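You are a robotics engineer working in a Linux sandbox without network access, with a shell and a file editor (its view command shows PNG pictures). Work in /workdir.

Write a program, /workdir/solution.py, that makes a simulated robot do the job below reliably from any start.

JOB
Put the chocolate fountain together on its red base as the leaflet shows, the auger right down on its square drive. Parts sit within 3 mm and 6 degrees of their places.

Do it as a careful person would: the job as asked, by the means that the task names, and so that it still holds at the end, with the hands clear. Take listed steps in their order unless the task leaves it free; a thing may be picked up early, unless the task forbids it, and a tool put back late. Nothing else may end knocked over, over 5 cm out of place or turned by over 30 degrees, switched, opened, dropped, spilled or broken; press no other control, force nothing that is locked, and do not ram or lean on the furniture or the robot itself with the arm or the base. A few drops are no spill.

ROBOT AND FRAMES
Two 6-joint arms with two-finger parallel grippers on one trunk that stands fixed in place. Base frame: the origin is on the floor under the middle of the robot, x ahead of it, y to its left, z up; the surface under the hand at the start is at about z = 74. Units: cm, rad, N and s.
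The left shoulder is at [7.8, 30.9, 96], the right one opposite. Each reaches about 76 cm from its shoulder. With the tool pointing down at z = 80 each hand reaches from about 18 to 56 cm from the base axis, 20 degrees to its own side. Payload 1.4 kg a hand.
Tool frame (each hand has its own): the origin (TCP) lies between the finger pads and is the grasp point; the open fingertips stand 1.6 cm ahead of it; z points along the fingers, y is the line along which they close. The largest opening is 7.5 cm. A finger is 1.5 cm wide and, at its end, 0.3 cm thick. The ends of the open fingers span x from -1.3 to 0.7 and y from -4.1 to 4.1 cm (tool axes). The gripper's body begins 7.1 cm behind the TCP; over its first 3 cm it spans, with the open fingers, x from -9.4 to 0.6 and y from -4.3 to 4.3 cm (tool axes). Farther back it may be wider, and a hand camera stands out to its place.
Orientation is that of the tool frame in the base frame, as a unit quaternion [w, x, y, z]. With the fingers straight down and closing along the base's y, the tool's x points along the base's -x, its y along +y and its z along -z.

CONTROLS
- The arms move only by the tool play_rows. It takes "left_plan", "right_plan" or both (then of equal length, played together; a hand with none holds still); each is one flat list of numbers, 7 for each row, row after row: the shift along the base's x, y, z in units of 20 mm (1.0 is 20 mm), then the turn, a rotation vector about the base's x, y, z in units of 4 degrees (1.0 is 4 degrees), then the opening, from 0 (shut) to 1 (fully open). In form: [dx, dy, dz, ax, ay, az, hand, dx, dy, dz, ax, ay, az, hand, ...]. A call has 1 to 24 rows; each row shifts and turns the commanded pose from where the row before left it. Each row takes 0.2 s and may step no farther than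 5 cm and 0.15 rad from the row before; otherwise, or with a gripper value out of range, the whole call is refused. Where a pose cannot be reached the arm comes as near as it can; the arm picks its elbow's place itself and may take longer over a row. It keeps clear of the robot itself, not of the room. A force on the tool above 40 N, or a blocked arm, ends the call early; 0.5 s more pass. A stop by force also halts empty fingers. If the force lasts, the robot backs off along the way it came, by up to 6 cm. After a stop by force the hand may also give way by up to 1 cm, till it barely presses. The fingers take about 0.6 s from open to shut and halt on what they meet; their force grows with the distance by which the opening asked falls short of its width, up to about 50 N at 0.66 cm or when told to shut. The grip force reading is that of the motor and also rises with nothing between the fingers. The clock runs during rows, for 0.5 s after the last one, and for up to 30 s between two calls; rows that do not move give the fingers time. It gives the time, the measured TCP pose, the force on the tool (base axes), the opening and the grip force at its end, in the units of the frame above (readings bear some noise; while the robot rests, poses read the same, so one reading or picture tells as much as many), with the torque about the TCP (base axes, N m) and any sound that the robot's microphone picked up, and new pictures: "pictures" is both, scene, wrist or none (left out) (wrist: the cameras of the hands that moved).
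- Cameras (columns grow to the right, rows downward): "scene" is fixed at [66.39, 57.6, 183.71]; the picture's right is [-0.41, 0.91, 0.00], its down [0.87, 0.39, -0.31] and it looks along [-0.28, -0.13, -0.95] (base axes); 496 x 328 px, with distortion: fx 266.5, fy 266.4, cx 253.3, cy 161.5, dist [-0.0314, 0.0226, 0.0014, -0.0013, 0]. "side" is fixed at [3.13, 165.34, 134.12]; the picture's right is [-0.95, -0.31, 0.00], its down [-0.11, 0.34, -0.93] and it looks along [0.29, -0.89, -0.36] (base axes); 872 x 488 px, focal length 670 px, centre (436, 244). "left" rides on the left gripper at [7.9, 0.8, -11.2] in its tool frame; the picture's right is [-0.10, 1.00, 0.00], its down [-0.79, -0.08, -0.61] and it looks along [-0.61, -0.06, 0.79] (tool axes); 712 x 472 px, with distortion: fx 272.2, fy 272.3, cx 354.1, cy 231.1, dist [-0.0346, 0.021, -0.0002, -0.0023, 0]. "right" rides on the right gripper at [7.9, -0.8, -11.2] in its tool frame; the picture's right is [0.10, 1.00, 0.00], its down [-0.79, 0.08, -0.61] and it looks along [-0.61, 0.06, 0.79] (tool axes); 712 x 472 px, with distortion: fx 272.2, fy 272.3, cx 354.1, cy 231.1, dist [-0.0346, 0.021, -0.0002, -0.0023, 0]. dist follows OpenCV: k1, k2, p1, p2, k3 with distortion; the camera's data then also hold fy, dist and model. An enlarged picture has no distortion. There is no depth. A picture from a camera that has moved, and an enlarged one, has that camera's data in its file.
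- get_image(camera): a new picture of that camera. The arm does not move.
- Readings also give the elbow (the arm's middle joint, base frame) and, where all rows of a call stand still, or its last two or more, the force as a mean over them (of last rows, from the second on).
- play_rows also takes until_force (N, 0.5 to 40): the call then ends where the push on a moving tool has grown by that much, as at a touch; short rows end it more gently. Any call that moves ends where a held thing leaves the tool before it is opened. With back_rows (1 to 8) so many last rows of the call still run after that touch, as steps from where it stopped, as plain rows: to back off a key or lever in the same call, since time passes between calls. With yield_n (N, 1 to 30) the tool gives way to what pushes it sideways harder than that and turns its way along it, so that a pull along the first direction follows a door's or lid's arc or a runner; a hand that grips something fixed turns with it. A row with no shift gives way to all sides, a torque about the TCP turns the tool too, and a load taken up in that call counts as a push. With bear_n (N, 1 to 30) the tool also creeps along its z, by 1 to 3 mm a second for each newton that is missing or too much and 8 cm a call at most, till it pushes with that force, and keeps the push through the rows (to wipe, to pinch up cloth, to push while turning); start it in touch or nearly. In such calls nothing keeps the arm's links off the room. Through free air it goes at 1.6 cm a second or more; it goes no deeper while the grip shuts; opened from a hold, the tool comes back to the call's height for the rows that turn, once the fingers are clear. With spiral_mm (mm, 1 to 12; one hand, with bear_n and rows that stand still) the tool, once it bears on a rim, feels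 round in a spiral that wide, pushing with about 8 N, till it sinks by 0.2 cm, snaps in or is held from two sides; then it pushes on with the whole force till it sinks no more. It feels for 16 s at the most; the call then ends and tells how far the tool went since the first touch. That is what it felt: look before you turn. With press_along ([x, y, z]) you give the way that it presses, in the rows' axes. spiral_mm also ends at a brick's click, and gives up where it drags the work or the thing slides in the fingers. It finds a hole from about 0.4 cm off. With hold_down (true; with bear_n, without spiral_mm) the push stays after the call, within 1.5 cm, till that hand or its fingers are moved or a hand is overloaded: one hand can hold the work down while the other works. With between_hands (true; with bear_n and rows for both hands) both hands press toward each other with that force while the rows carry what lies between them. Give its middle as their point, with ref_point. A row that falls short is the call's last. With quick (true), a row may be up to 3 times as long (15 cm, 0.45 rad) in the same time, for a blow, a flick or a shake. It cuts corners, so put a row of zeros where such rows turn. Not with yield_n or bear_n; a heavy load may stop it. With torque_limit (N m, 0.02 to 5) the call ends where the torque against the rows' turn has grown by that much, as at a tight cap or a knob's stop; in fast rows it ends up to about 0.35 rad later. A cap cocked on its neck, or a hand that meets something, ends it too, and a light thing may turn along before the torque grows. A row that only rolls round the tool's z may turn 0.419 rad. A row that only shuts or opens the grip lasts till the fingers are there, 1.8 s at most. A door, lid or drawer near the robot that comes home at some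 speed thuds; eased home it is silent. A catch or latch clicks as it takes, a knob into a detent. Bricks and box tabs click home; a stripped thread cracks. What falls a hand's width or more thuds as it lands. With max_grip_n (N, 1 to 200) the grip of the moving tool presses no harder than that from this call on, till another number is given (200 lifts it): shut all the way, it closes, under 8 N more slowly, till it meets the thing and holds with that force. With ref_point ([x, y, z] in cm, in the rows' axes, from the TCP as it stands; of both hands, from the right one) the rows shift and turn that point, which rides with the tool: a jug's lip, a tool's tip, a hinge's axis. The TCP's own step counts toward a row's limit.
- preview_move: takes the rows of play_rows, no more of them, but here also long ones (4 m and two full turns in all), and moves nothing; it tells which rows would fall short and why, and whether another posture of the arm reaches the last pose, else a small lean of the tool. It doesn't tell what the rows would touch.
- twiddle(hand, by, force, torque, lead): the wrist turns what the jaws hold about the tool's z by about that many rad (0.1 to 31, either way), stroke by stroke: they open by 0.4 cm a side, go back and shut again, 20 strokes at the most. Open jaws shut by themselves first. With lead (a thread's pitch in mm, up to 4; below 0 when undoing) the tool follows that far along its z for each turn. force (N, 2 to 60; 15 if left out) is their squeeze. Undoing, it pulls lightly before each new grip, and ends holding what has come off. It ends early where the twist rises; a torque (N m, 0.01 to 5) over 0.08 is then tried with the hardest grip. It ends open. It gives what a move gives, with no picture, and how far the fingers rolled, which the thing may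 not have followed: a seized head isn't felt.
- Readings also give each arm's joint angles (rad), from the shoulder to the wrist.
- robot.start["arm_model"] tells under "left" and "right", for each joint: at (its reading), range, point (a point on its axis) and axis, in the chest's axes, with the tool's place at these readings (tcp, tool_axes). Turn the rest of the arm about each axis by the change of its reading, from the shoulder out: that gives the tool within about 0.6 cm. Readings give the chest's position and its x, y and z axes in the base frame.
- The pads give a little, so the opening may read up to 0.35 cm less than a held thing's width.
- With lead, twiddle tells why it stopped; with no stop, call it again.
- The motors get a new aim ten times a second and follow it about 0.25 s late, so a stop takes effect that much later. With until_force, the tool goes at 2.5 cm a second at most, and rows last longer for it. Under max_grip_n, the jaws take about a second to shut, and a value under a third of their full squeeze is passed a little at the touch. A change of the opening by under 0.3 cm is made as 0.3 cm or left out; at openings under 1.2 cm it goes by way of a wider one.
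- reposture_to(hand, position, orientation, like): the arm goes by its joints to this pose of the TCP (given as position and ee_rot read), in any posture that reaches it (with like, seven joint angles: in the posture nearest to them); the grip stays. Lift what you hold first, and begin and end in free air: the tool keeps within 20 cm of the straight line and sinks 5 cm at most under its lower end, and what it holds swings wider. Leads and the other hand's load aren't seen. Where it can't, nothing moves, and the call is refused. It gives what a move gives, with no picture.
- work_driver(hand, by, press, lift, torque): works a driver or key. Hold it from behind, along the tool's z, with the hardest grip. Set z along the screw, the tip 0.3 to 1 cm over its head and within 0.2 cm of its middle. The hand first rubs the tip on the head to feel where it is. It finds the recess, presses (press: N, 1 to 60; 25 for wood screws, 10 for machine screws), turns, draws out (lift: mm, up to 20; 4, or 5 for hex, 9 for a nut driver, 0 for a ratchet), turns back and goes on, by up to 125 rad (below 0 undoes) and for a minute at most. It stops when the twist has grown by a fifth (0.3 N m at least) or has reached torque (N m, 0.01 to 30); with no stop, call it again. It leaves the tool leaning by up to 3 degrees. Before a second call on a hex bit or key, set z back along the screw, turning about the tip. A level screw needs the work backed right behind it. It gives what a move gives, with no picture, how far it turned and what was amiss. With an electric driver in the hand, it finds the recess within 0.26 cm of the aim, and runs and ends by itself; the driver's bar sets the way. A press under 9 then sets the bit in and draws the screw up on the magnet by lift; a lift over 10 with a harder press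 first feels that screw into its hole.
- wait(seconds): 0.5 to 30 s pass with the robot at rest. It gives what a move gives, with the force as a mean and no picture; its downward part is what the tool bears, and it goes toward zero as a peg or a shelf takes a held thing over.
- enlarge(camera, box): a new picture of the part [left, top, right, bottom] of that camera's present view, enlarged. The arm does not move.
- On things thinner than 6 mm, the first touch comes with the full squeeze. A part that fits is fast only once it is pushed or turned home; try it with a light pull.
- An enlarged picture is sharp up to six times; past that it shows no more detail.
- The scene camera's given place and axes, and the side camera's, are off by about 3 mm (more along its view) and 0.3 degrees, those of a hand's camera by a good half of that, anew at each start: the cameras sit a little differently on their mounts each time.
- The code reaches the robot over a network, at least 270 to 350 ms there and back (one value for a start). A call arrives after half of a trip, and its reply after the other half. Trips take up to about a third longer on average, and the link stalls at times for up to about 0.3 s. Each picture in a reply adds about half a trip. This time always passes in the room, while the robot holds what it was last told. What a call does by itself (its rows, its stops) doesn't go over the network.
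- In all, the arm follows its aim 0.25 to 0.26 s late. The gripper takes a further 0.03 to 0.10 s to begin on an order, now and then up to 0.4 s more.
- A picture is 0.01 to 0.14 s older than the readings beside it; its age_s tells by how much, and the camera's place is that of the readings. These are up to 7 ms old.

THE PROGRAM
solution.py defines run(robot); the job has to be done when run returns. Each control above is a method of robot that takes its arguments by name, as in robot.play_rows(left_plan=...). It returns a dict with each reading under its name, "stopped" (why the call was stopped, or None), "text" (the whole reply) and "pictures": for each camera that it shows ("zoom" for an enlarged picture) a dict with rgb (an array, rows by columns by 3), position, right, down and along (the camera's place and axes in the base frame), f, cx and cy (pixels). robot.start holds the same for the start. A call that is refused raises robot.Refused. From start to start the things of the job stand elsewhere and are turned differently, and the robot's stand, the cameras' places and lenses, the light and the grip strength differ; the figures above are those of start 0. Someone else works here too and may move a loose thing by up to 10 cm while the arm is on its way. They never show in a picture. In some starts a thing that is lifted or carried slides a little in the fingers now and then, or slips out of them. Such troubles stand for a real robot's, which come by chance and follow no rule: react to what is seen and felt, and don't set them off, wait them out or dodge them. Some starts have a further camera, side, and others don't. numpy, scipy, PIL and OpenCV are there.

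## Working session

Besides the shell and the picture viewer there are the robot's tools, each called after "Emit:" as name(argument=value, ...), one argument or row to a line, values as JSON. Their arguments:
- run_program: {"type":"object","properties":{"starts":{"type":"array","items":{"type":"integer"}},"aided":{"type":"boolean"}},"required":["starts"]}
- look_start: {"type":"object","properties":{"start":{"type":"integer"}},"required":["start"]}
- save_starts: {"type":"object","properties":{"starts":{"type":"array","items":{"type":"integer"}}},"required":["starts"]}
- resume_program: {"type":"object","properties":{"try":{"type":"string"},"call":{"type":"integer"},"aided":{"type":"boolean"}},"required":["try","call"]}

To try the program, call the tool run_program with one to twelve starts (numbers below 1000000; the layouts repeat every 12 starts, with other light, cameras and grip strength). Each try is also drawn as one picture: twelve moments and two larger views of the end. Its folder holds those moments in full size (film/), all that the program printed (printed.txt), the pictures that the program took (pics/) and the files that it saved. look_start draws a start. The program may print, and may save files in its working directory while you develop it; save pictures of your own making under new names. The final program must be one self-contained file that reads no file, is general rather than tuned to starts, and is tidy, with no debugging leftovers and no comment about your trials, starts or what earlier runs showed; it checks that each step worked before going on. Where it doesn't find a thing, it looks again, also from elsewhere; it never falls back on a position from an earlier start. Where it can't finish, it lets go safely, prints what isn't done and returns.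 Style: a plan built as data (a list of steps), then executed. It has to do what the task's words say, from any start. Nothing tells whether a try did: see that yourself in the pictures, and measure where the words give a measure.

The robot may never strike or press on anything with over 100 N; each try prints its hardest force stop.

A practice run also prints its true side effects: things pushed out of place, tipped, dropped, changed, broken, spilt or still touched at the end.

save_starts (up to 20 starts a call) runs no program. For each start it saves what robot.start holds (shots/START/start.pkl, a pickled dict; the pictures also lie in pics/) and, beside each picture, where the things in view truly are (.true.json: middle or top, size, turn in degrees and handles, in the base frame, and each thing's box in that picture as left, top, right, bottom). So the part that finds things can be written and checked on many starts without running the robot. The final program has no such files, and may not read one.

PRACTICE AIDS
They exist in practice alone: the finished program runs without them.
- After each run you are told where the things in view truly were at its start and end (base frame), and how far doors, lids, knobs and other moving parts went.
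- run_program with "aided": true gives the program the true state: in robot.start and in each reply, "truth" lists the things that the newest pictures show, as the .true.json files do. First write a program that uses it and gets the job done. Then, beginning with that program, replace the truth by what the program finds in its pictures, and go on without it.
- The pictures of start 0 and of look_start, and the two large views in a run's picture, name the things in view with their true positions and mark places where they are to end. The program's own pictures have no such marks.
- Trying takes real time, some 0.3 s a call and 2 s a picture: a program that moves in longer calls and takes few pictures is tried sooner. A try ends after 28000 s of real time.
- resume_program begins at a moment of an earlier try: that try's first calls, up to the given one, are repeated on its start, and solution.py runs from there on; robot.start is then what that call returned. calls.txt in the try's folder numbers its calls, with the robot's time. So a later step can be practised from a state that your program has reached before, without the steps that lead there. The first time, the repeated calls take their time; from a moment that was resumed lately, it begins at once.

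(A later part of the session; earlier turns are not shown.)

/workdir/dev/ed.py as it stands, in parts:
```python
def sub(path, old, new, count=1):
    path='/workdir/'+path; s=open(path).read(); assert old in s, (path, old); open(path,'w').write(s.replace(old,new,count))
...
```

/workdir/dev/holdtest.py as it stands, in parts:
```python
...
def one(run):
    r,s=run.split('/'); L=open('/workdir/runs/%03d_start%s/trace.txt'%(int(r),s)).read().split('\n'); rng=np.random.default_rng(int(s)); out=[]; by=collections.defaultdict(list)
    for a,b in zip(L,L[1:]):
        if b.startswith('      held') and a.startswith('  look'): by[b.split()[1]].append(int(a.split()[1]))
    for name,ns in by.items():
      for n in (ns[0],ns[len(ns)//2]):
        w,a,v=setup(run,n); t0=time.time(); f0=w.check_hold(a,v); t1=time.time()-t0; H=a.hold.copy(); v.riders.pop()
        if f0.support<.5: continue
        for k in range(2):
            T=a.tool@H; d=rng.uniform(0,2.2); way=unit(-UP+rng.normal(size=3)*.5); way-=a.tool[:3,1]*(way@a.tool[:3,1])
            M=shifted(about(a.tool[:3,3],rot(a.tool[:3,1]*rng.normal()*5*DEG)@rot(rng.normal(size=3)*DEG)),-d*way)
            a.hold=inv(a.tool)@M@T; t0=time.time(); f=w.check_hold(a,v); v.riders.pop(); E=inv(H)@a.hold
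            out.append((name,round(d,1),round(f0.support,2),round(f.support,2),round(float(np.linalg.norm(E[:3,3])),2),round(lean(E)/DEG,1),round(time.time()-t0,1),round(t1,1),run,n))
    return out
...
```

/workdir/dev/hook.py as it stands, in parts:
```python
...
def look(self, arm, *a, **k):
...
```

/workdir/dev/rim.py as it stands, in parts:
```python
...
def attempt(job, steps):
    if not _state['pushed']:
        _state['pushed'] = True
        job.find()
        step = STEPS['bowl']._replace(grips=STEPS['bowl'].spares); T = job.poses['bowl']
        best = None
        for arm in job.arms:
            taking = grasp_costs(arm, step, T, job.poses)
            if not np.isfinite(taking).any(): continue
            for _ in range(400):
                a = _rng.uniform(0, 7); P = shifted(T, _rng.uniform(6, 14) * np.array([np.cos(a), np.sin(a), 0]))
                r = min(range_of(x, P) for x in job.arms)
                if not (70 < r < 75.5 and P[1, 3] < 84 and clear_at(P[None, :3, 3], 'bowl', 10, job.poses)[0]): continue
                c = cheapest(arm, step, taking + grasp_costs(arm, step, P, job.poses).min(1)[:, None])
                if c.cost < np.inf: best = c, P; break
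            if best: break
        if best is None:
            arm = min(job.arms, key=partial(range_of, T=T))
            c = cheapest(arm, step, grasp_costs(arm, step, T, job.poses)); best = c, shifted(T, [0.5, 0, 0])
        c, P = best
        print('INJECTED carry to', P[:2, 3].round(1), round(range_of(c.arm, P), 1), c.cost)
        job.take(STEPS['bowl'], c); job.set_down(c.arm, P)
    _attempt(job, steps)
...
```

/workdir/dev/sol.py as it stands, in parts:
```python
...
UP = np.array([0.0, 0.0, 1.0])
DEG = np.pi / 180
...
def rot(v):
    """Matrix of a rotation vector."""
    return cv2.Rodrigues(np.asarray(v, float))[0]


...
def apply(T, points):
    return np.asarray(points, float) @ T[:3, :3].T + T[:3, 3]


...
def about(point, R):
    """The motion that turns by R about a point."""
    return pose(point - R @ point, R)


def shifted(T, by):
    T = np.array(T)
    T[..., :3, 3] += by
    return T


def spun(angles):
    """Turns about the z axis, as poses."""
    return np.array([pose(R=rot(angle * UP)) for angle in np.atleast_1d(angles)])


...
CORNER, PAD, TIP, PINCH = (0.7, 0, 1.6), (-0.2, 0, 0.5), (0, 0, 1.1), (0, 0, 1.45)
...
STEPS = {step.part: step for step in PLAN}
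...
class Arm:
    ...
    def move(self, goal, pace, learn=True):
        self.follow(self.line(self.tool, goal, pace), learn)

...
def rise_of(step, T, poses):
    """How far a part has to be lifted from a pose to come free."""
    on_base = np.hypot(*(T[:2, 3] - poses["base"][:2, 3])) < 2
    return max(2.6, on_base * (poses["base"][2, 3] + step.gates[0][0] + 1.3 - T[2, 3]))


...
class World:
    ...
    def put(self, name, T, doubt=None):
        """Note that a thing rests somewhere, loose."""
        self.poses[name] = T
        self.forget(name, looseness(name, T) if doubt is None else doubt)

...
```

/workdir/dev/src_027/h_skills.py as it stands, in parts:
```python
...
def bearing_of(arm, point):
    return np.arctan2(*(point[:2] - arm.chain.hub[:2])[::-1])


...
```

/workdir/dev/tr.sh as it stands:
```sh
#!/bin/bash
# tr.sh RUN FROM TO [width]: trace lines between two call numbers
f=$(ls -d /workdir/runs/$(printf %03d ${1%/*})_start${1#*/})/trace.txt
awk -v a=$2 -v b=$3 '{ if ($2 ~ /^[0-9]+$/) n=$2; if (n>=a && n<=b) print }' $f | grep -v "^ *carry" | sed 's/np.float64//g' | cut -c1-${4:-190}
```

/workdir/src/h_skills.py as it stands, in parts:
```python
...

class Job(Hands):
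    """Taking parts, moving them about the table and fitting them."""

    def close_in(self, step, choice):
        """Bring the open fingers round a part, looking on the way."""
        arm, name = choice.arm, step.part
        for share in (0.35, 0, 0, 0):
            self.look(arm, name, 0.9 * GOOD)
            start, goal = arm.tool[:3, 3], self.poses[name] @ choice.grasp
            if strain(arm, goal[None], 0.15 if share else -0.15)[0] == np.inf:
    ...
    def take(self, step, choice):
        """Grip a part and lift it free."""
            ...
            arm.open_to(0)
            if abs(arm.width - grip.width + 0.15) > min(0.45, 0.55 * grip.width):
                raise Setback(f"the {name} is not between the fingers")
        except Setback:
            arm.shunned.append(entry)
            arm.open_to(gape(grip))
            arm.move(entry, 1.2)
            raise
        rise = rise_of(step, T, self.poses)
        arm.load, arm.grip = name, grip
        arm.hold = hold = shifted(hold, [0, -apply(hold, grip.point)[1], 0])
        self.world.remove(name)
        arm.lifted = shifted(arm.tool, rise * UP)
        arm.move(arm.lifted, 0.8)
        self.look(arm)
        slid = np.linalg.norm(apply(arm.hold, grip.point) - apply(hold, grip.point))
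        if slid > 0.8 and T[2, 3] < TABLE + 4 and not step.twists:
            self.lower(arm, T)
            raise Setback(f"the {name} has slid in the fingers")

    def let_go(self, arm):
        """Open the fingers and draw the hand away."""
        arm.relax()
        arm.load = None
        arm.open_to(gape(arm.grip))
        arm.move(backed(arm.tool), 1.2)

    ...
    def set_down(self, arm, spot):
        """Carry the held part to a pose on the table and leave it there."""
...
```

```bash
cd /workdir && for f in runs/02[3-9]_start*/trace.txt runs/030_start*/trace.txt; do awk -v f=$f '/^take .* w0.65/ {t=$0; want=1; next} /^take/ {want=0} want && /^  look/ {l=$0} want && /held/ {split(l,a," "); print f, t, "|", a[4], "|", substr($0, index($0,"moved"), 90); want=0}' $f; done | sed 's/runs\///; s/\/trace.txt//' | cut -c1-190 | sort -k5,5 -k7,7 | head -70; sed -n 1,194p src/b_shapes.py | grep -n -A6 '"bowl"\|"crown"' | head -40; grep -n "bowl\|crown" src/b_shapes.py
```

```text
030_start249 take 24 t=15 bowl left t10 c1.1 w0.65 | w0.3 | moved [0.0, 0.0, 0.0] 0.0deg err[-2.17, -4.98, -0.83] tilt 2.2/2 | err[-0.27, 0.22, -0.01]
030_start170 take 55 t=100 bowl left t22 c7.8 w0.65 | w0.42 | moved [0.0, 0.0, 0.0] 0.0deg err[-0.15, 0.18, -1.41] tilt 4.4/7 | err[-0.28, -0.18, 0.01]
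030_start171 take 14 t=19 bowl left t22 c5.1 w0.65 | w0.3 | moved [0.9, -0.85, 1.81] 12.5deg err[-0.1, 0.45, -0.01] tilt 8.7/9 | err[-0.06, 0.36, 0.01
030_start173 take 19 t=19 bowl left t22 c5.1 w0.65 | w0.3 | moved [0.19, -0.17, 1.79] 12.0deg err[-0.05, 0.13, 0.05] tilt 8.3/8 | err[0.12, -0.05, -0.
030_start250 take 19 t=16 bowl left t22 c4.9 w0.65 | w0.33 | moved [0.51, 0.33, 1.82] 12.1deg err[-1.02, 0.52, 0.03] tilt 9.0/9 | err[-1.11, 0.46, -0.0
030_start254 take 24 t=18 bowl left t22 c5.1 w0.65 | w0.29 | moved [0.5, -0.62, 1.75] 12.5deg err[-0.11, -0.02, 0.03] tilt 7.8/8 | err[-0.14, 0.02, -0.
030_start166 take 14 t=16 bowl left t28 c5.9 w0.65 | w0.31 | moved [0.0, 0.0, 0.0] 0.0deg err[0.28, -0.15, -2.58] tilt 3.8/14 | err[0.3, 0.27, 0.01]
030_start166 take 50 t=89 bowl left t28 c8.9 w0.65 | w0.28 | moved [0.0, 0.0, 0.0] 0.0deg err[0.11, 0.25, -2.5] tilt 4.5/13 | err[0.24, 0.2, 0.01]
030_start167 take 23 t=18 bowl left t28 c6.0 w0.65 | w0.29 | moved [1.57, -0.61, 2.34] 14.6deg err[1.07, -0.35, -0.06] tilt 9.7/13 | err[-0.09, 0.37, -
030_start170 take 19 t=18 bowl left t28 c5.9 w0.65 | w0.29 | moved [0.0, 0.0, 0.0] 0.0deg err[0.01, 0.42, -2.52] tilt 5.6/13 | err[-0.35, -0.24, 0.01]
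030_start174 take 20 t=16 bowl left t28 c6.4 w0.65 | w0.3 | moved [0.0, 0.0, 0.0] 0.0deg err[0.6, -0.37, -2.37] tilt 4.3/14 | err[0.15, 0.2, 0.01]
030_start174 take 55 t=101 bowl left t28 c9.0 w0.65 | w0.3 | moved [0.0, 0.0, 0.0] 0.0deg err[0.57, 0.18, -2.04] tilt 4.2/13 | err[0.12, 0.19, 0.01]
030_start175 take 24 t=19 bowl left t28 c5.8 w0.65 | w0.42 | moved [0.0, 0.0, 0.0] 0.0deg err[-0.31, -1.27, -2.4] tilt 5.0/13 | err[-0.56, -0.93, 0.0]
030_start248 take 25 t=16 bowl left t28 c6.2 w0.65 | w0.29 | moved [0.0, 0.0, 0.0] 0.0deg err[0.75, 0.01, -2.72] tilt 4.0/14 | err[1.1, -0.01, -0.01]
030_start248 take 63 t=123 bowl left t28 c8.8 w0.65 | w0.45 | moved [0.0, 0.0, 0.0] 0.0deg err[0.56, 0.59, -2.94] tilt 5.6/13 | err[1.28, 0.11, -0.01]
030_start251 take 33 t=20 bowl left t34 c7.1 w0.65 | w0.44 | moved [0.0, 0.0, 0.0] 0.0deg err[-0.35, -0.65, -3.48] tilt 4.0/20 | err[0.34, -0.61, 0.02]
024_start106 take 40 t=68 crown left t38 c9.4 w0.65 | w0.5 | moved [0.06, 0.03, 0.19] 5.5deg err[-1.09, -0.24, 0.01] tilt 5.5/6 | err[-1.03, -0.22, -0.
024_start188 take 66 t=115 crown left t38 c8.2 w0.65 | w0.48 | moved [0.02, 0.04, 0.09] 1.6deg err[0.01, 0.05, 0.11] tilt 1.2/1 | err[-0.12, 0.03, 0.0]
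024_start96 take 19 t=17 crown left t38 c7.7 w0.65 | w0.56 | moved [0.24, 0.37, 0.43] 4.7deg err[0.17, -0.38, -0.01] tilt 4.1/5 | err[0.12, -0.33, -0.0
025_start108 take 14 t=15 crown left t38 c7.7 w0.65 | w0.35 | moved [0.38, 0.43, 0.57] 4.0deg err[-0.34, -0.04, 0.12] tilt 2.4/3 | err[-0.3, -0.06, 0.01
025_start118 take 19 t=16 crown left t38 c8.0 w0.65 | w0.42 | moved [0.03, 0.08, -0.03] 5.6deg err[0.12, 0.17, -0.1] tilt 5.0/6 | err[0.02, 0.11, 0.01]
026_start120 take 14 t=17 crown left t38 c8.5 w0.65 | w0.6 | moved [0.2, 0.11, 0.5] 5.4deg err[0.11, 0.22, 0.09] tilt 4.5/5 | err[0.09, 0.02, 0.01]
026_start129 take 15 t=18 crown left t38 c8.3 w0.65 | w0.56 | moved [0.17, 0.04, 0.28] 4.7deg err[0.29, -0.02, 0.01] tilt 3.6/4 | err[0.18, 0.04, 0.01]
026_start130 take 14 t=16 crown left t38 c8.8 w0.65 | w0.5 | moved [-0.02, 0.07, 0.25] 9.2deg err[0.7, 0.58, -0.01] tilt 8.5/9 | err[0.81, 0.31, -0.0]
027_start132 take 19 t=14 crown left t38 c7.7 w0.65 | w0.31 | moved [0.02, 0.02, 0.18] 3.8deg err[-0.47, 0.14, -0.02] tilt 3.0/3 | err[-0.16, 0.08, -0.0
027_start141 take 25 t=17 crown left t38 c8.2 w0.65 | w0.72 | moved [-0.02, -0.14, 0.49] 6.5deg err[0.29, 0.03, -0.0] tilt 5.9/6 | err[0.21, 0.03, -0.0]
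027_start142 take 45 t=71 crown left t38 c9.4 w0.65 | w0.53 | moved [0.06, 0.01, 0.37] 3.5deg err[-0.26, -0.24, 0.11] tilt 2.3/6 | err[-0.09, -0.27, -0.
029_start156 take 19 t=17 crown left t38 c7.7 w0.65 | w0.49 | moved [0.34, 0.27, 0.5] 6.3deg err[-0.22, -0.04, -0.01] tilt 4.4/5 | err[-0.21, -0.06, -0.
023_start84 take 146 t=348 crown left t44 c8.8 w0.65 | w0.67 | moved [0.43, 0.5, 0.73] 9.2deg err[0.03, 0.43, 0.18] tilt 7.3/7 | err[0.05, 0.42, 0.0]
023_start86 take 23 t=16 crown left t44 c9.0 w0.65 | w0.47 | moved [0.46, -0.09, 0.33] 8.8deg err[-0.78, 0.45, -0.05] tilt 6.1/6 | err[6.21, 1.86, -0.0
023_start87 take 19 t=18 crown left t44 c9.3 w0.65 | w0.43 | moved [0.25, -0.19, 0.5] 5.2deg err[-0.42, -0.07, 0.17] tilt 3.5/7 | err[-0.23, -0.06, -0.
023_start90 take 21 t=19 crown left t44 c10.1 w0.65 | w0.42 | moved [0.43, -0.17, 0.46] 10.0deg err[-0.58, -0.63, -0.11] tilt 8.4/9 | err[-0.59, -0.37, 
023_start94 take 21 t=16 crown left t44 c9.3 w0.65 | w0.53 | moved [-0.05, 0.05, 0.27] 8.5deg err[0.99, 0.35, 0.05] tilt 7.1/7 | err[0.96, 0.15, 0.0]
023_start95 take 23 t=16 crown right t44 c9.9 w0.65 | w0.49 | moved [0.46, 0.01, 0.46] 12.8deg err[0.05, -0.81, -0.05] tilt 11.7/12 | err[0.13, -0.78, 0
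024_start107 take 23 t=19 crown right t44 c10.1 w0.65 | w0.4 | moved [0.51, 0.08, 0.4] 10.8deg err[0.01, -0.48, -0.12] tilt 9.4/9 | err[0.06, -0.43, -0.0
024_start99 take 14 t=16 crown left t44 c9.3 w0.65 | w0.53 | moved [0.12, -0.07, 0.55] 10.8deg err[-0.44, -0.63, 0.06] tilt 8.6/9 | err[-0.4, -0.58, -0
025_start110 take 23 t=16 crown left t44 c10.0 w0.65 | w0.43 | moved [0.57, -0.27, 0.55] 12.7deg err[0.4, 0.24, 0.01] tilt 11.5/12 | err[0.43, 0.1, -0.01
025_start111 take 19 t=19 crown left t44 c9.4 w0.65 | w0.45 | moved [0.24, -0.09, 0.33] 8.2deg err[-0.15, 0.42, 0.1] tilt 6.9/7 | err[-0.04, 0.34, 0.01]
025_start119 take 23 t=16 crown right t44 c10.1 w0.65 | w0.44 | moved [0.35, -0.01, 0.5] 12.4deg err[-0.09, -0.12, 0.01] tilt 11.3/12 | err[-0.03, -0.18, 
026_start122 take 28 t=16 crown left t44 c9.2 w0.65 | w0.58 | moved [0.26, -0.03, 0.34] 9.5deg err[-0.36, 0.49, 0.13] tilt 7.4/7 | err[-0.36, 0.58, -0.0
026_start123 take 19 t=19 crown left t44 c9.1 w0.65 | w0.45 | moved [0.17, -0.07, 0.5] 9.8deg err[0.08, 0.7, 0.05] tilt 8.1/8 | err[0.12, 0.53, -0.0]
026_start131 take 19 t=15 crown right t44 c10.7 w0.65 | w0.6 | moved [0.25, 0.11, 0.29] 9.0deg err[0.72, 0.03, 0.0] tilt 7.0/7 | err[0.87, 0.04, 0.01]
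027_start134 take 19 t=17 crown left t44 c9.4 w0.65 | w0.48 | moved [0.11, -0.05, 0.3] 8.6deg err[-0.14, 0.53, 0.11] tilt 7.3/7 | err[-0.15, 0.27, -0.0]
027_start135 take 14 t=18 crown left t44 c9.3 w0.65 | w0.62 | moved [-0.05, 0.05, 0.29] 8.9deg err[0.27, 0.45, 0.19] tilt 7.8/9 | err[0.42, 0.34, 0.01]
027_start143 take 19 t=19 crown right t44 c10.8 w0.65 | w0.61 | moved [0.35, 0.05, 0.33] 8.5deg err[0.41, 0.92, 0.18] tilt 7.1/7 | err[0.54, 0.83, -0.01]
029_start135 take 14 t=18 crown left t44 c9.3 w0.65 | w0.62 | moved [0.06, 0.03, 0.17] 9.4deg err[0.39, 0.37, 0.01] tilt 8.1/8 | err[0.43, 0.35, 0.01]
029_start158 take 32 t=63 crown left t44 c8.7 w0.65 | w0.47 | moved [0.25, -0.16, 0.23] 8.7deg err[0.21, -0.33, -0.02] tilt 6.2/6 | err[0.16, -0.34, 0.0
029_start159 take 35 t=68 crown left t44 c9.6 w0.65 | w0.46 | moved [0.37, -0.34, 0.58] 12.8deg err[-0.73, -0.48, 0.11] tilt 10.3/10 | err[-0.64, -0.36,
029_start165 take 63 t=104 crown left t44 c8.9 w0.65 | w0.38 | moved [0.42, 0.45, 0.76] 10.2deg err[-0.23, -0.4, 0.11] tilt 7.7/11 | err[-0.23, 0.21, -0.
029_start98 take 19 t=18 crown left t44 c10.1 w0.65 | w0.38 | moved [0.38, -0.45, 0.51] 11.4deg err[0.5, 0.44, -0.02] tilt 10.3/11 | err[0.52, 0.28, 0.0
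023_start91 take 75 t=124 crown left t50 c10.3 w0.65 | w0.44 | moved [0.27, -0.06, 0.47] 17.3deg err[0.16, 0.09, 0.02] tilt 16.0/16 | err[0.29, -0.0, -0.
024_start102 take 19 t=16 crown left t50 c11.4 w0.65 | w0.56 | moved [0.42, -0.4, 0.76] 14.7deg err[0.11, 0.07, 0.09] tilt 12.7/16 | err[0.15, 0.0, 0.01]
025_start114 take 31 t=65 crown left t50 c11.2 w0.65 | w0.55 | moved [0.58, -0.13, 0.7] 17.8deg err[-0.45, -0.32, 0.0] tilt 16.1/16 | err[-0.41, -0.17, 0
026_start126 take 31 t=62 crown left t50 c11.6 w0.65 | w0.59 | moved [0.05, 0.09, 0.38] 11.9deg err[-0.55, 0.69, 0.06] tilt 10.2/12 | err[-0.5, 0.75, -0.
027_start138 take 42 t=79 crown left t50 c11.2 w0.65 | w0.59 | moved [0.33, -0.0, 0.88] 14.9deg err[-0.62, -0.31, 0.15] tilt 13.6/18 | err[-0.47, -0.16, 
027_start139 take 87 t=143 crown left t50 c10.1 w0.65 | w0.65 | moved [0.31, 0.04, 0.49] 16.9deg err[-0.0, 0.48, 0.05] tilt 16.4/16 | err[0.01, 0.19, -0.0
029_start162 take 15 t=19 crown left t50 c11.5 w0.65 | w0.38 | moved [0.77, -0.2, 0.64] 17.8deg err[0.17, 0.34, -0.02] tilt 15.6/16 | err[0.27, 0.23, 0.0
029_start163 take 77 t=116 crown left t50 c10.0 w0.65 | w0.31 | moved [0.19, -0.04, 0.42] 9.6deg err[-0.79, -0.04, 0.13] tilt 9.3/13 | err[-0.5, -0.3, -0.
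024_start103 take 62 t=101 crown left t55 c10.6 w0.65 | w0.58 | moved [0.51, -0.21, 0.89] 22.3deg err[-0.15, 0.33, 0.02] tilt 21.9/22 | err[-0.07, -0.06, 
025_start115 take 75 t=125 crown left t55 c10.6 w0.65 | w0.5 | moved [0.54, -0.28, 0.97] 21.1deg err[-0.0, 0.38, 0.06] tilt 20.2/23 | err[0.15, 0.3, -0.0
025_start118 take 95 t=200 crown left t55 c11.3 w0.65 | w0.28 | moved [0.37, -0.76, 1.02] 20.6deg err[0.2, 0.06, -0.1] tilt 20.1/20 | err[-0.2, 0.15, -0.0
028_start147 take 152 t=257 crown left t55 c13.6 w0.65 | w0.59 | moved [0.57, -0.49, 0.98] 20.7deg err[-0.92, 0.63, 0.13] tilt 18.1/18 | 
023_start176 take 92 t=157 crown left t60 c11.7 w0.65 | w0.42 | moved [0.82, -0.35, 1.01] 27.6deg err[0.36, 0.2, 0.05] tilt 26.9/27 | err[0.3, -0.02, -0.0
025_start200 take 112 t=153 crown left t60 c11.6 w0.65 | w0.34 | moved [0.84, -0.25, 0.87] 24.4deg err[0.71, -0.8, 0.08] tilt 23.6/23 | err[0.54, -0.87, -0
026_start212 take 138 t=291 crown left t60 c11.6 w0.65 | w0.41 | moved [0.67, -0.02, 1.3] 21.4deg err[0.58, 1.14, 0.27] tilt 20.2/28 | err[0.53, 0.68, -0.0
027_start224 take 109 t=168 crown left t60 c11.4 w0.65 | w0.27 | moved [0.83, -0.35, 0.96] 26.4deg err[0.37, -0.18, 0.07] tilt 26.8/26 | err[0.3, -0.33, -0
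167:    "bowl": Shape([(0.8, 0, 0), (5.25, 0, 1), (8.97, 2.85, 1), (8.97, 4.1, 1), (8.62, 4.1, 1),
168-                   (8.62, 2.72, 1), (5.2, 0.4, 1), (1.65, 0.4, 1), (1.65, 1.65, 1),
169-                   (1.5, 1.8, 1), (0.8, 1.8, 1)]),
170-    "tower": Shape([(1.85, 0, 0), (2.4, 0, 1), (2.4, 5.6, 1), (2.15, 5.7, 0), (2.15, 8.75, 1),
171-                    (1.9, 8.85, 0), (1.9, 11.8, 1), (1.65, 11.9, 0), (1.65, 15.3, 0),
172-                    (1.58, 15.4, 1), (1.44, 15.4, 1), (1.44, 1.8, 0), (1.75, 1.6, 0)]),
173-    "large": tier(6.7, 2.55, 1.6),
--
176:    "crown": Shape([(1.75, 0, 0), (2.05, 0, 1), (2.05, 1.1, 1), (2.7, 2.7, 1), (2.45, 2.7, 1),
177-                    (1.25, 1.5, 1), (1.25, 1.1, 0), (1.75, 1.1, 0)]),
178-    "auger": Group(Post([(0.8, 0.8, 0), (0.8, 0.8, 1.45)]),
179-                   Shape([(0, 1.45, 0), (1.0, 1.45, 1), (1.0, 1.75, 1), (0.52, 1.75, 0),
180-                          (0.52, 16.3, 0), (0.44, 16.4, 1), (0, 16.4, 0)]),
181-                   Flight(1.2, 2.4, 2.1, 5, 0.2)),
182-    "drive": Post([(0.4, 0.4, 0.05), (0.4, 0.4, 1.0), (0.16, 0.16, 1.48)]),
167:    "bowl": Shape([(0.8, 0, 0), (5.25, 0, 1), (8.97, 2.85, 1), (8.97, 4.1, 1), (8.62, 4.1, 1),
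176:    "crown": Shape([(1.75, 0, 0), (2.05, 0, 1), (2.05, 1.1, 1), (2.7, 2.7, 1), (2.45, 2.7, 1),
```

```bash
cd /workdir && cat src/a_geometry.py src/b_shapes.py
```

```text
from collections import namedtuple
from contextlib import suppress
from copy import copy
from functools import cached_property, partial
from itertools import product

import cv2
import numpy as np
from scipy.sparse.csgraph import dijkstra
from scipy.spatial import ConvexHull
from scipy.spatial.transform import Rotation

UP = np.array([0.0, 0.0, 1.0])
DEG = np.pi / 180
TABLE = 74.0


# ---------------------------------------------------------------- geometry

def unit(v):
    return v / np.maximum(np.linalg.norm(v, axis=-1, keepdims=True), 1e-12)


def rot(v):
    """Matrix of a rotation vector."""
    return cv2.Rodrigues(np.asarray(v, float))[0]


def rotvec(R):
    return Rotation.from_matrix(R).as_rotvec()


def swing(a, b):
    """The smallest rotation that takes direction a to direction b."""
    axis = np.cross(a, b)
    return rot(unit(axis) * np.arctan2(np.linalg.norm(axis), a @ b))


def wrap(angle, period=2 * np.pi):
    return (angle + period / 2) % period - period / 2


def pose(p=(0, 0, 0), R=None):
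    T = np.eye(4)
    T[:3, 3] = p
    if R is not None:
        T[:3, :3] = R
    return T


def inv(T):
    return pose(-T[:3, :3].T @ T[:3, 3], T[:3, :3].T)


def apply(T, points):
    return np.asarray(points, float) @ T[:3, :3].T + T[:3, 3]


def apply_each(poses, points):
    return points @ poses[:, :3, :3].swapaxes(1, 2) + poses[:, None, :3, 3]


def about(point, R):
    """The motion that turns by R about a point."""
    return pose(point - R @ point, R)


def shifted(T, by):
    T = np.array(T)
    T[..., :3, 3] += by
    return T


def spun(angles):
    """Turns about the z axis, as poses."""
    return np.array([pose(R=rot(angle * UP)) for angle in np.atleast_1d(angles)])


def circle(radius, count=12):
    return radius * spun(np.arange(count) * 2 * np.pi / count)[:, :3, 0]


def twisted(twist, point):
    """The motion of a twist (a shift and a rotation vector) about a point."""
    return shifted(about(point, rot(twist[3:])), twist[:3])


def lever(point, pivot):
    """The matrix that restates a twist about a point as one about a pivot."""
    L = np.eye(6)
    L[:3, 3:] = np.cross(np.eye(3), pivot - point).T
    return L


def spread(shift=0.0, turn=0.0):
    """The covariance of a twist, from standard deviations in cm and degrees."""
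    return np.diag(np.r_[np.broadcast_to(shift, 3), np.broadcast_to(turn, 3) * DEG] ** 2)


def lean(T):
    """Angle between the z axis of a pose and the vertical."""
    return np.arccos(np.clip(T[2, 2], -1, 1))


def yaw(T):
    return np.arctan2(T[1, 0] - T[0, 1], T[0, 0] + T[1, 1])


# ------------------------------------------------------------------ shapes

class Shape:
    """A turned part: a closed profile of (radius, height, shows an edge)."""

    def __init__(self, profile):
        table = np.array(profile, float)
        self.r, self.z, self.crease = table[:, 0], table[:, 1], table[:, 2] > 0
        self.dr, self.dz = np.roll(self.r, -1) - self.r, np.roll(self.z, -1) - self.z
        self.radius, self.height = self.r.max(), self.z.max()

    def edges(self, eye, step):
        """Points and tangents of the rings and outlines that an eye might see."""
        points, tangents = [], []
        for r, z in zip(self.r[self.crease], self.z[self.crease]):
            a = np.linspace(0, 2 * np.pi, max(12, int(2 * np.pi * r / step)), endpoint=False)
            points.append(np.c_[r * np.cos(a), r * np.sin(a), np.full(len(a), z)])
            tangents.append(np.c_[-np.sin(a), np.cos(a), 0 * a])
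        off_axis, bearing = max(np.hypot(eye[0], eye[1]), 1e-6), np.arctan2(eye[1], eye[0])
        for r, z, dr, dz in zip(self.r, self.z, self.dr, self.dz):
            cosine = (dz * r - dr * (z - eye[2])) / (dz * off_axis) if dz > 0 else 2
            count = int(round(np.hypot(dr, dz) / step))
            if abs(cosine) < 1 and count:
                share = (np.arange(count)[:, None] + 0.5) / count
                for a in bearing + np.array([-1, 1]) * np.arccos(cosine):
                    line = np.array([dr * np.cos(a), dr * np.sin(a), dz])
                    points.append([r * np.cos(a), r * np.sin(a), z] + share * line)
                    tangents.append(np.tile(unit(line), (count, 1)))
        return np.vstack(points), np.vstack(tangents)

    def hides(self, eye, points):
        """Which points the part covers, as seen from the eye."""
        hidden = np.zeros(len(points), bool)
        way = unit(eye - points)
        reach = np.linalg.norm(eye - points, axis=1)
        middle = np.array([0, 0, self.height / 2]) - points
        along = np.clip((middle * way).sum(1), 0, reach)
        near = (np.linalg.norm(middle - along[:, None] * way, axis=1)
                < np.hypot(self.radius, self.height / 2) + 0.1)
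        q, d, reach = points[near], way[near], reach[near, None]
        dd, qd, qq = ((u[:, :2] * v[:, :2]).sum(1)[:, None] for u, v in ((d, d), (q, d), (q, q)))
        level = self.dz * self.r - self.dr * self.z
        u, v = level + self.dr * q[:, 2:], self.dr * d[:, 2:]
        a, b, c = self.dz ** 2 * dd - v * v, self.dz ** 2 * qd - u * v, self.dz ** 2 * qq - u * u
        a = np.where(abs(a) < 1e-12, 1e-12, a)
        square = b * b - a * c
        root = np.sqrt(np.maximum(square, 0))
        for t in ((-b - root) / a, (-b + root) / a):
            r, z = np.sqrt(np.maximum(dd * t * t + 2 * qd * t + qq, 0)), q[:, 2:] + t * d[:, 2:]
            share = (((r - self.r) * self.dr + (z - self.z) * self.dz)
                     / (self.dr ** 2 + self.dz ** 2))
            hidden[near] |= ((square > -1e-9) & (t > 0.06) & (t < reach) & (share >= 0)
                             & (share <= 1)
                             & (abs(self.dz * r - self.dr * z - level) < 1e-3)).any(1)
        return hidden

    def distance(self, points):
        r = np.hypot(points[:, :1], points[:, 1:2]) - self.r
        z = points[:, 2:] - self.z
        share = np.clip((r * self.dr + z * self.dz) / (self.dr ** 2 + self.dz ** 2), 0, 1)
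        return np.hypot(r - share * self.dr, z - share * self.dz).min(1)


class Solid:
    """A convex body, given by its corners."""

    def __init__(self, corners):
        self.planes = ConvexHull(corners).equations + [0, 0, 0, 0.02]

    def hides(self, eye, points):
        start = self.planes[:, :3] @ eye + self.planes[:, 3]
        slope = (points - eye) @ self.planes[:, :3].T
        share = -start / np.where(abs(slope) < 1e-9, 1e-9, slope)
        enter = np.where(slope < 0, share, 0).max(1)
        leave = np.where(slope >= 0, share, 1).min(1)
        return np.maximum(enter, 0) < np.minimum(leave, 1)

    def distance(self, points):
        return (points @ self.planes[:, :3].T + self.planes[:, 3]).max(1)


class Post(Solid):
    """A post with four sides, through levels of (half length, half width, height)."""

    def __init__(self, levels):
        rings = np.array([[(x, y, z), (-x, y, z), (-x, -y, z), (x, -y, z)] for x, y, z in levels])
        super().__init__(rings.reshape(-1, 3))
        self.lines = [*zip(rings.reshape(-1, 3), np.roll(rings, 1, 1).reshape(-1, 3)),
                      *zip(rings[:-1].reshape(-1, 3), rings[1:].reshape(-1, 3))]
        self.radius, self.height = np.hypot(*rings[0, 0, :2]), rings[-1, 0, 2]

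    def edges(self, eye, step):
        points, tangents = [], []
        for a, b in self.lines:
            count = int(round(np.linalg.norm(b - a) / step))
            points.append(a + (np.arange(count)[:, None] + 0.5) / max(count, 1) * (b - a))
            tangents.append(np.tile(unit(b - a), (count, 1)))
        return np.vstack(points), np.vstack(tangents)


class Flight:
    """The winding blade of a screw."""

    def __init__(self, radius, bottom, pitch, turns, thickness):
        self.radius, self.bottom, self.pitch = radius, bottom, pitch
        self.turns, self.thickness = turns, thickness
        self.height = bottom + pitch * turns

    def edges(self, eye, step):
        turn = np.linspace(0, self.turns, int(2 * np.pi * self.radius * self.turns / step / 2))
        a = 2 * np.pi * turn
        rim = np.c_[self.radius * np.cos(a), self.radius * np.sin(a),
                    self.bottom + self.pitch * turn]
        way = unit(np.c_[-rim[:, 1], rim[:, 0], np.full(len(a), self.pitch / 2 / np.pi)])
        return (np.vstack([rim + self.thickness / 2 * UP, rim - self.thickness / 2 * UP]),
                np.vstack([way, way]))

    def hides(self, eye, points):
        q = points[:, None] + unit(eye - points)[:, None] * np.arange(0.08, 4, 0.12)[:, None]
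        rise = (q[..., 2] - self.bottom) / self.pitch
        off = wrap(rise - np.arctan2(q[..., 1], q[..., 0]) / (2 * np.pi), 1)
        return ((np.hypot(q[..., 0], q[..., 1]) < self.radius - 0.02)
                & (abs(off) * self.pitch < 0.42 * self.thickness)
                & (rise - off > 0) & (rise - off < self.turns)).any(1)


class Balls:
    """Some balls that stand for an arm."""

    def __init__(self, centres, radii):
        self.centres, self.radii = centres, radii

    def hides(self, eye, points):
        way, out = unit(points - eye), self.centres - eye
        along = way @ out.T
        return (((out ** 2).sum(1) - along ** 2 < self.radii ** 2) & (along > 0)
                & (along < np.linalg.norm(points - eye, axis=1)[:, None])).any(1)


class Group:
    """Several shapes as one."""

    def __init__(self, *pieces):
        self.pieces = pieces
        self.radius = max(piece.radius for piece in pieces)
        self.height = max(piece.height for piece in pieces)

    def edges(self, eye, step):
        return [np.vstack(both) for both in zip(*(p.edges(eye, step) for p in self.pieces))]

    def hides(self, eye, points):
        return np.any([piece.hides(eye, points) for piece in self.pieces], 0)


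def tier(rim, collar, bulge):
    return Shape([(rim - 0.3, 0, 0), (rim, 0, 1), (rim - 0.2, 0.5, 1),
                  ((rim + collar) / 2, bulge, 0), (collar, 2.0, 1), (collar, 3.2, 1),
                  (collar - 0.3, 3.2, 1), (collar - 0.3, 1.7, 0)])


SHAPES = {
    "base": Shape([(0, 0, 0), (7.3, 0, 0), (7.3, 0.4, 0), (7.65, 0.5, 0), (7.65, 1.0, 0),
                   (6.65, 6.1, 0), (6.45, 6.65, 0), (6.0, 6.95, 0), (5.6, 7.0, 1),
                   (0.75, 7.0, 1), (0.75, 8.55, 0), (0.6, 8.7, 0), (0, 8.7, 0)]),
    "bowl": Shape([(0.8, 0, 0), (5.25, 0, 1), (8.97, 2.85, 1), (8.97, 4.1, 1), (8.62, 4.1, 1),
                   (8.62, 2.72, 1), (5.2, 0.4, 1), (1.65, 0.4, 1), (1.65, 1.65, 1),
                   (1.5, 1.8, 1), (0.8, 1.8, 1)]),
    "tower": Shape([(1.85, 0, 0), (2.4, 0, 1), (2.4, 5.6, 1), (2.15, 5.7, 0), (2.15, 8.75, 1),
                    (1.9, 8.85, 0), (1.9, 11.8, 1), (1.65, 11.9, 0), (1.65, 15.3, 0),
                    (1.58, 15.4, 1), (1.44, 15.4, 1), (1.44, 1.8, 0), (1.75, 1.6, 0)]),
    "large": tier(6.7, 2.55, 1.6),
    "middle": tier(5.5, 2.3, 1.37),
    "small": tier(4.3, 2.05, 1.2),
    "crown": Shape([(1.75, 0, 0), (2.05, 0, 1), (2.05, 1.1, 1), (2.7, 2.7, 1), (2.45, 2.7, 1),
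                    (1.25, 1.5, 1), (1.25, 1.1, 0), (1.75, 1.1, 0)]),
    "auger": Group(Post([(0.8, 0.8, 0), (0.8, 0.8, 1.45)]),
                   Shape([(0, 1.45, 0), (1.0, 1.45, 1), (1.0, 1.75, 1), (0.52, 1.75, 0),
                          (0.52, 16.3, 0), (0.44, 16.4, 1), (0, 16.4, 0)]),
                   Flight(1.2, 2.4, 2.1, 5, 0.2)),
    "drive": Post([(0.4, 0.4, 0.05), (0.4, 0.4, 1.0), (0.16, 0.16, 1.48)]),
    "board": Post([(9.93, 3.43, 0.95), (9.93, 3.43, 1.0)]),
}

# The room that each thing takes up; the base's includes its knob, wherever that points.
BULK = {
    **SHAPES,
    "base": Shape([(0, 0, 0), (7.7, 0, 0), (9.2, 2, 0), (9.2, 4.6, 0), (6.2, 7, 0), (0.75, 7, 0),
                   (0.75, 8.7, 0), (0, 8.7, 0)]),
    "auger": Shape([(0, 0, 0), (1.2, 0, 0), (1.2, 13, 0), (0.52, 13, 0), (0.52, 16.4, 0),
                    (0, 16.4, 0)]),
    "board": Post([(10, 3.5, 0), (10, 3.5, 1.0), (7, 1.8, 2.6)]),
}
```

```bash
cd /workdir && bash dev/tr.sh 30/249 0 75 210 | grep -v "hunt\|glance\|park" | head -42; cat dev/show.py | head -30
```

```text
### INJECTED carry to [38.5 78.8] 58.6 1.107204438266235
take 24 t=15 bowl left t10 c1.1 w0.65
  look 28 l w7.5 [27.7, 68.3, 94.0] corr [-0.11, -0.01, -0.17] 4.08deg bowl:0.72/576 small:0.76/112 crown:0.67/86 base:0.91/36
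  look 32 l w7.5 [34.3, 64.9, 94.0] corr [0.1, 0.03, 0.15] 0.43deg bowl:0.63/577 crown:0.68/108
  look 37 l w2.1 [34.2, 69.1, 83.9] corr [-0.17, -0.26, -0.18] 0.23deg bowl:0.77/717 base:0.78/95 crown:0.67/94 large:0.75/61
  look 40 l w2.1 [35.0, 70.2, 80.7] corr [0.06, 0.04, -0.0] 0.10deg bowl:0.80/398 base:0.85/74 crown:0.66/55 large:0.48/35
  look 43 l w2.1 [34.9, 70.4, 78.4] corr [-0.01, -0.02, -0.03] 0.08deg bowl:0.79/425 crown:0.57/42 base:0.96/31
  look 47 l w0.3 [34.6, 69.6, 79.5] corr [0.01, 0.01, 0.04] 0.05deg bowl:0.21/480 base:0.85/81 crown:0.68/57 large:0.46/33
      held bowl off seat [-4.63, 25.6, -7.06] moved [0.0, 0.0, 0.0] 0.0deg err[-2.17, -4.98, -0.83] tilt 2.2/2 | err[-0.27, 0.22, -0.01]
set_down 47 t=68 left [38.5, 78.83, 73.99]
  look 51 l w0.3 [35.9, 75.3, 80.9] corr [0.02, 0.04, -0.03] 0.17deg bowl:0.20/445 crown:0.46/124 base:0.78/39
      held bowl off seat [-2.29, 30.73, -5.6] moved [0.0, 0.0, 0.0] 0.0deg err[-3.84, -4.04, -0.76] tilt 2.4/2 | err[-0.27, 0.21, -0.01]
lower 51 t=78 left [38.5, 78.83, 73.99]
  look 58 l w2.19 [35.8, 75.7, 85.2] corr [0.02, 0.03, 0.05] 0.13deg bowl:0.15/405 crown:0.71/134 base:0.81/39
chase 58 t=94 bowl None  True
### bowl: the bowl has been moved
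take 58 t=94 bowl left t44 c2.0 w3.3
  look 63 l w5.49 [41.1, 81.2, 82.5] corr [0.02, 0.16, 0.09] 0.25deg bowl:0.73/543 crown:0.73/171
  look 66 l w5.49 [41.4, 82.1, 79.4] corr [0.11, -0.17, -0.09] 0.14deg bowl:0.69/581 crown:0.68/147
  look 70 l w5.49 [41.3, 82.0, 76.3] corr [-0.03, -0.04, -0.04] 0.10deg bowl:0.66/420 crown:0.65/87
  look 74 l w3.21 [40.9, 81.2, 77.4] corr [-0.04, 0.01, -0.03] 0.14deg bowl:0.68/429 crown:0.65/81
      held bowl off seat [0.64, 34.86, -5.89] moved [-0.2, 0.13, 0.08] 0.5deg err[-0.39, 0.17, 0.05] tilt 2.2/2 | err[-0.28, 0.22, -0.01]
seat 74 t=121 left bowl
"""show.py RUN:N ... -> /tmp/a.png"""
from util import *
ims=[]
for a in sys.argv[1:]:
    if a.startswith('-'): continue
    run,n=a.split(':'); r,s=run.split('/'); fs=glob.glob('/workdir/runs/%03d_start%s/look%04d*.jpg'%(int(r),s,int(n)))
    ims.append(np.array(Image.open(fs[0])) if fs else cv2.resize(load(run)[3](int(n))['rgb'],(1068,708)))
tile(ims,'/tmp/a.png',2 if len(ims)<=4 else 3,.75 if len(ims)<=4 else .55)
```

```bash
cd /workdir && PYTHONPATH=dev python3 dev/show.py 30/249:43 30/249:47 30/249:51 30/171:41
```

```text
Traceback (most recent call last):
  File "/workdir/dev/show.py", line 2, in <module>
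    from util import *
  File "/workdir/dev/util.py", line 3, in <module>
    from sol import *
  File "/workdir/dev/sol.py", line 7, in <module>
    import cv2
ModuleNotFoundError: No module named 'cv2'
```

View /tmp/a.png

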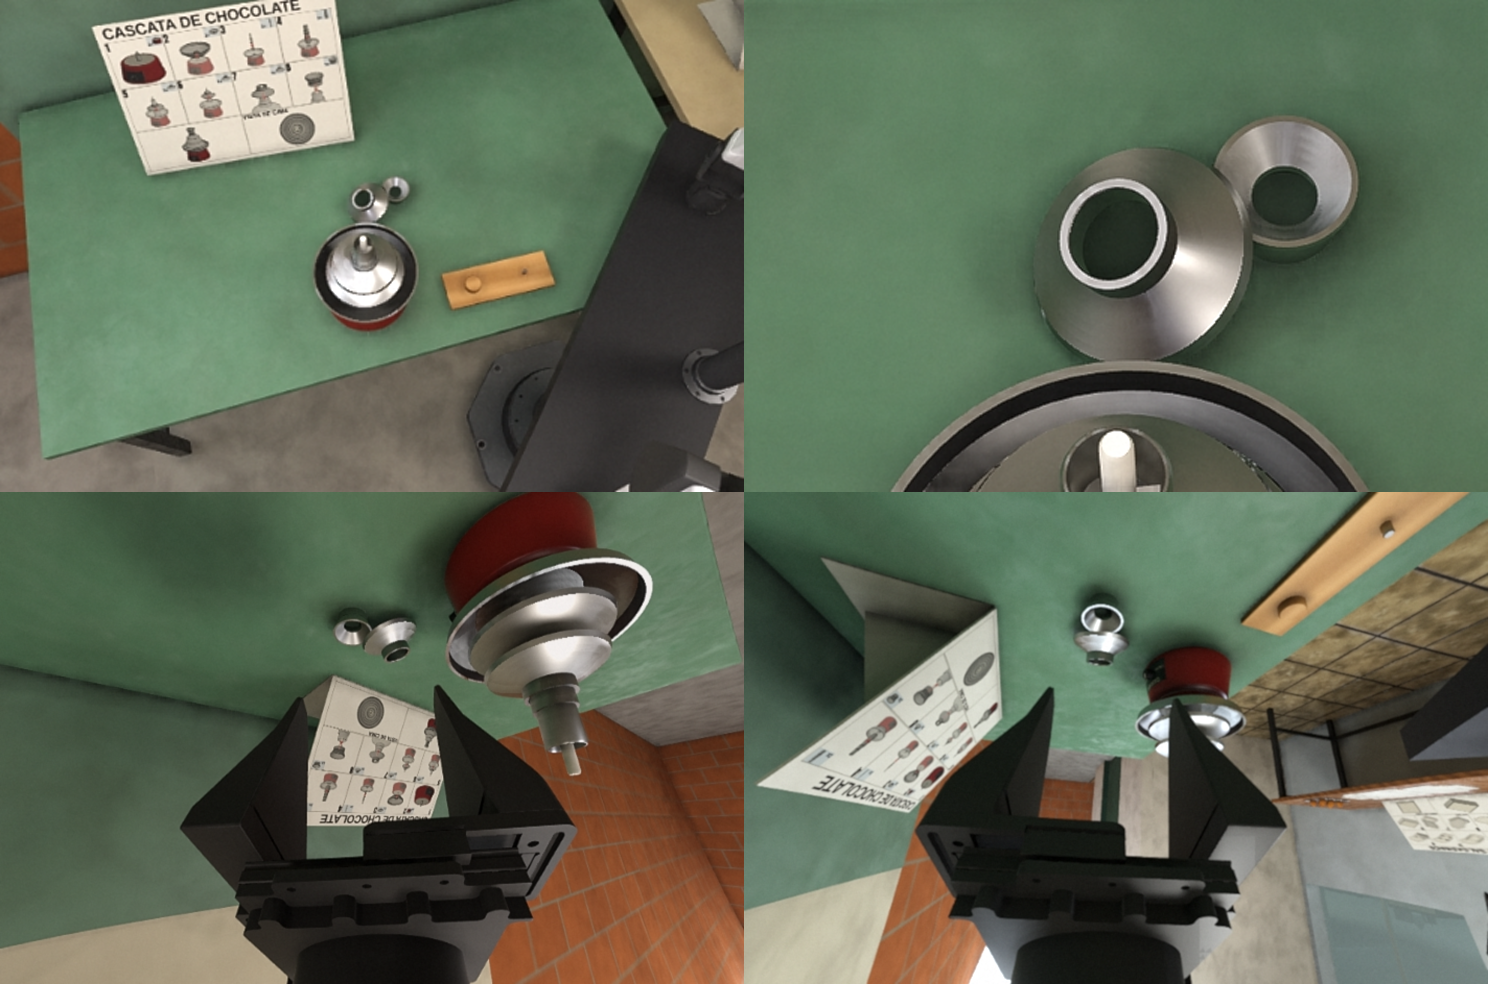

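```bash
cd /workdir && echo $PYTHONPATH; python3 dev/show.py 30/249:43 30/249:47 30/249:51 30/171:41
```

```text
(no output)
```

View /tmp/a.png

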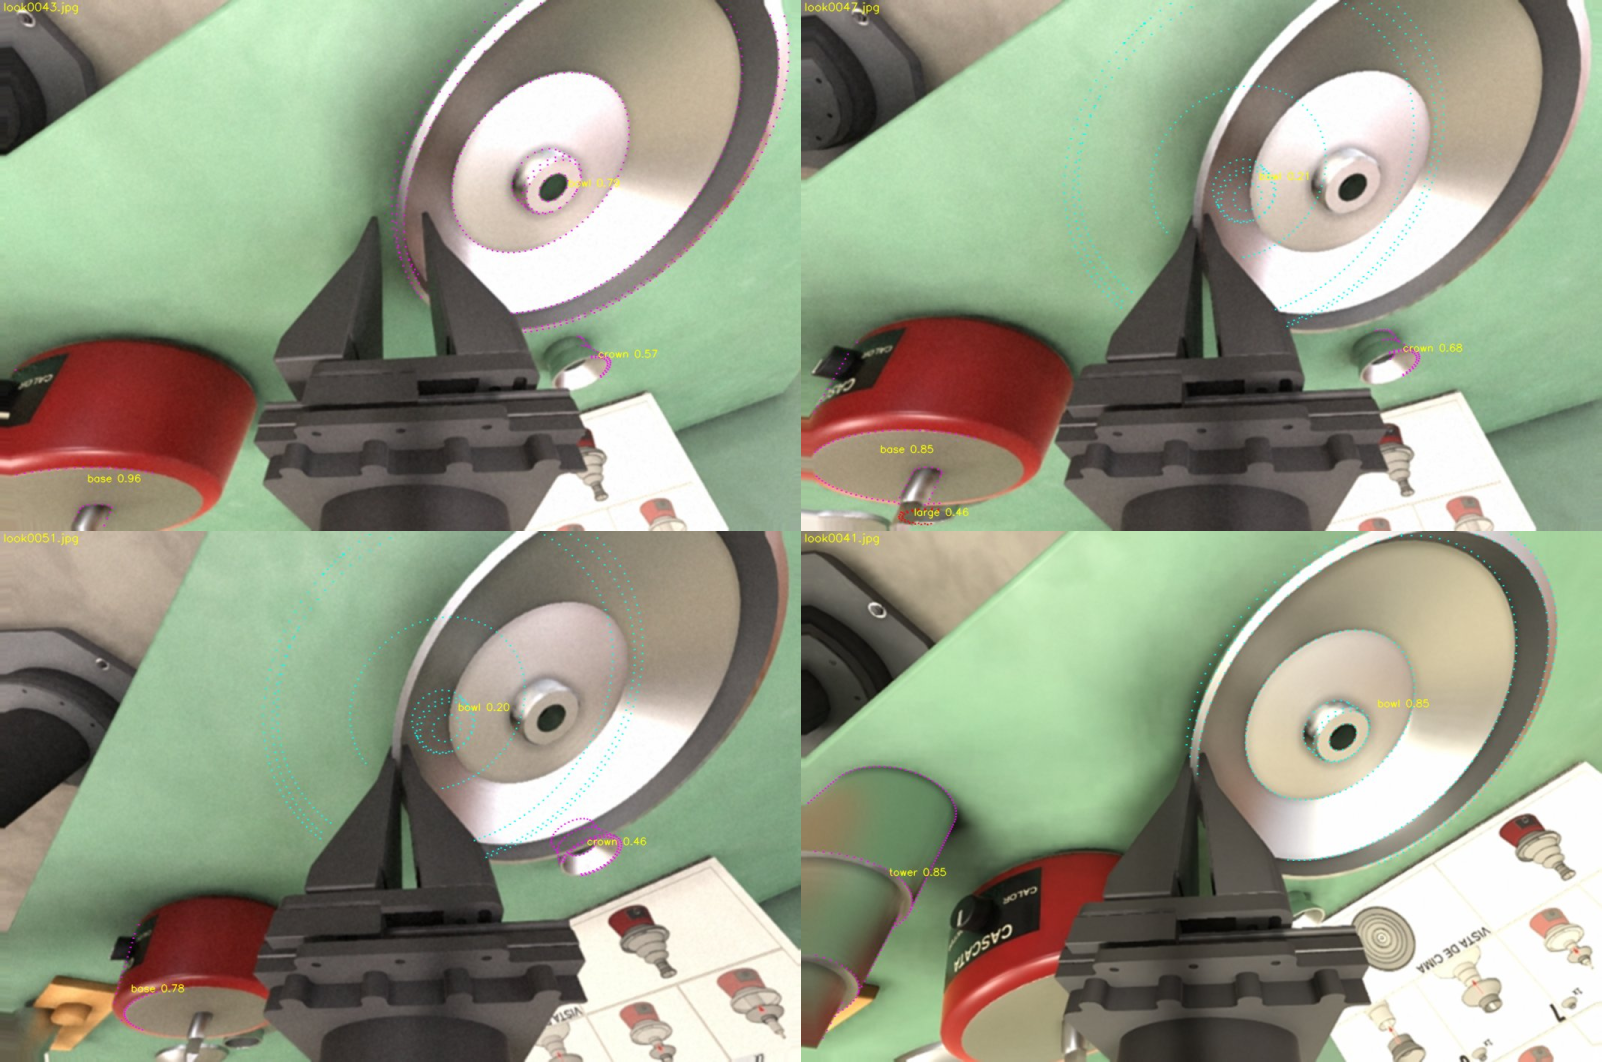

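```bash
cd /workdir && cp -r src dev/src_029 && PYTHONPATH=dev:$PYTHONPATH python3 - <<'EOF'
from ed import *
sub('src/h_skills.py', '''        rise = rise_of(step, T, self.poses)
        arm.load, arm.grip = name, grip
        arm.hold = hold = shifted(hold, [0, -apply(hold, grip.point)[1], 0])
''', '''        rise, point = rise_of(step, T, self.poses), apply(choice.grasp, grip.touch)
        arm.load, arm.grip = name, grip
        arm.hold = hold = settled(hold, grip, point)
''')
sub('src/h_skills.py', '''apply(arm.hold, grip.point) - apply(hold, grip.point))''', '''apply(arm.hold, point) - apply(hold, point))''')
sub('src/h_skills.py', '''class Job(Hands):
''', '''def settled(hold, grip, point):
    """A part's pose in the hand once the pads have centred a point of it and squared its wall."""
    hold = shifted(hold, [0, -apply(hold, point)[1], 0])
    tilt = np.arctan2(hold[1, 2], -hold[2, 2])
    rocked = (grip.touch == PINCH) * (np.copysign(grip.tilts[0] * DEG, tilt) - tilt)
    return about(apply(hold, point), rot([rocked, 0, 0])) @ hold


class Job(Hands):
''')
sub('dev/rim.py', '''job.take(STEPS['bowl'], c); job.set_down(c.arm, P)''', '''arm = c.arm; job.take(STEPS['bowl'], c)
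        goal = P @ (spun(bearing_of(arm, P[:3, 3]) - bearing_of(arm, T[:3, 3]))[0] @ c.grasp)
        arm.move(shifted(goal, 2.6 * UP), 1.0); arm.move(shifted(goal, 0.3 * UP), 0.5)
        job.world.put('bowl', P); job.let_go(arm); job.look(arm, 'bowl')''')
sub('dev/rim.py', "70 < r < 75.5", "71 < r < 75.5")
EOF
grep -n "grip.point" src/*.py; python3 build.py dev/hook.py dev/rim.py
```

```text
src/f_planner.py:36:        (grip, pose(grip.point, tool_axes(0, tilt * DEG) @ rot(roll * DEG * UP))
```

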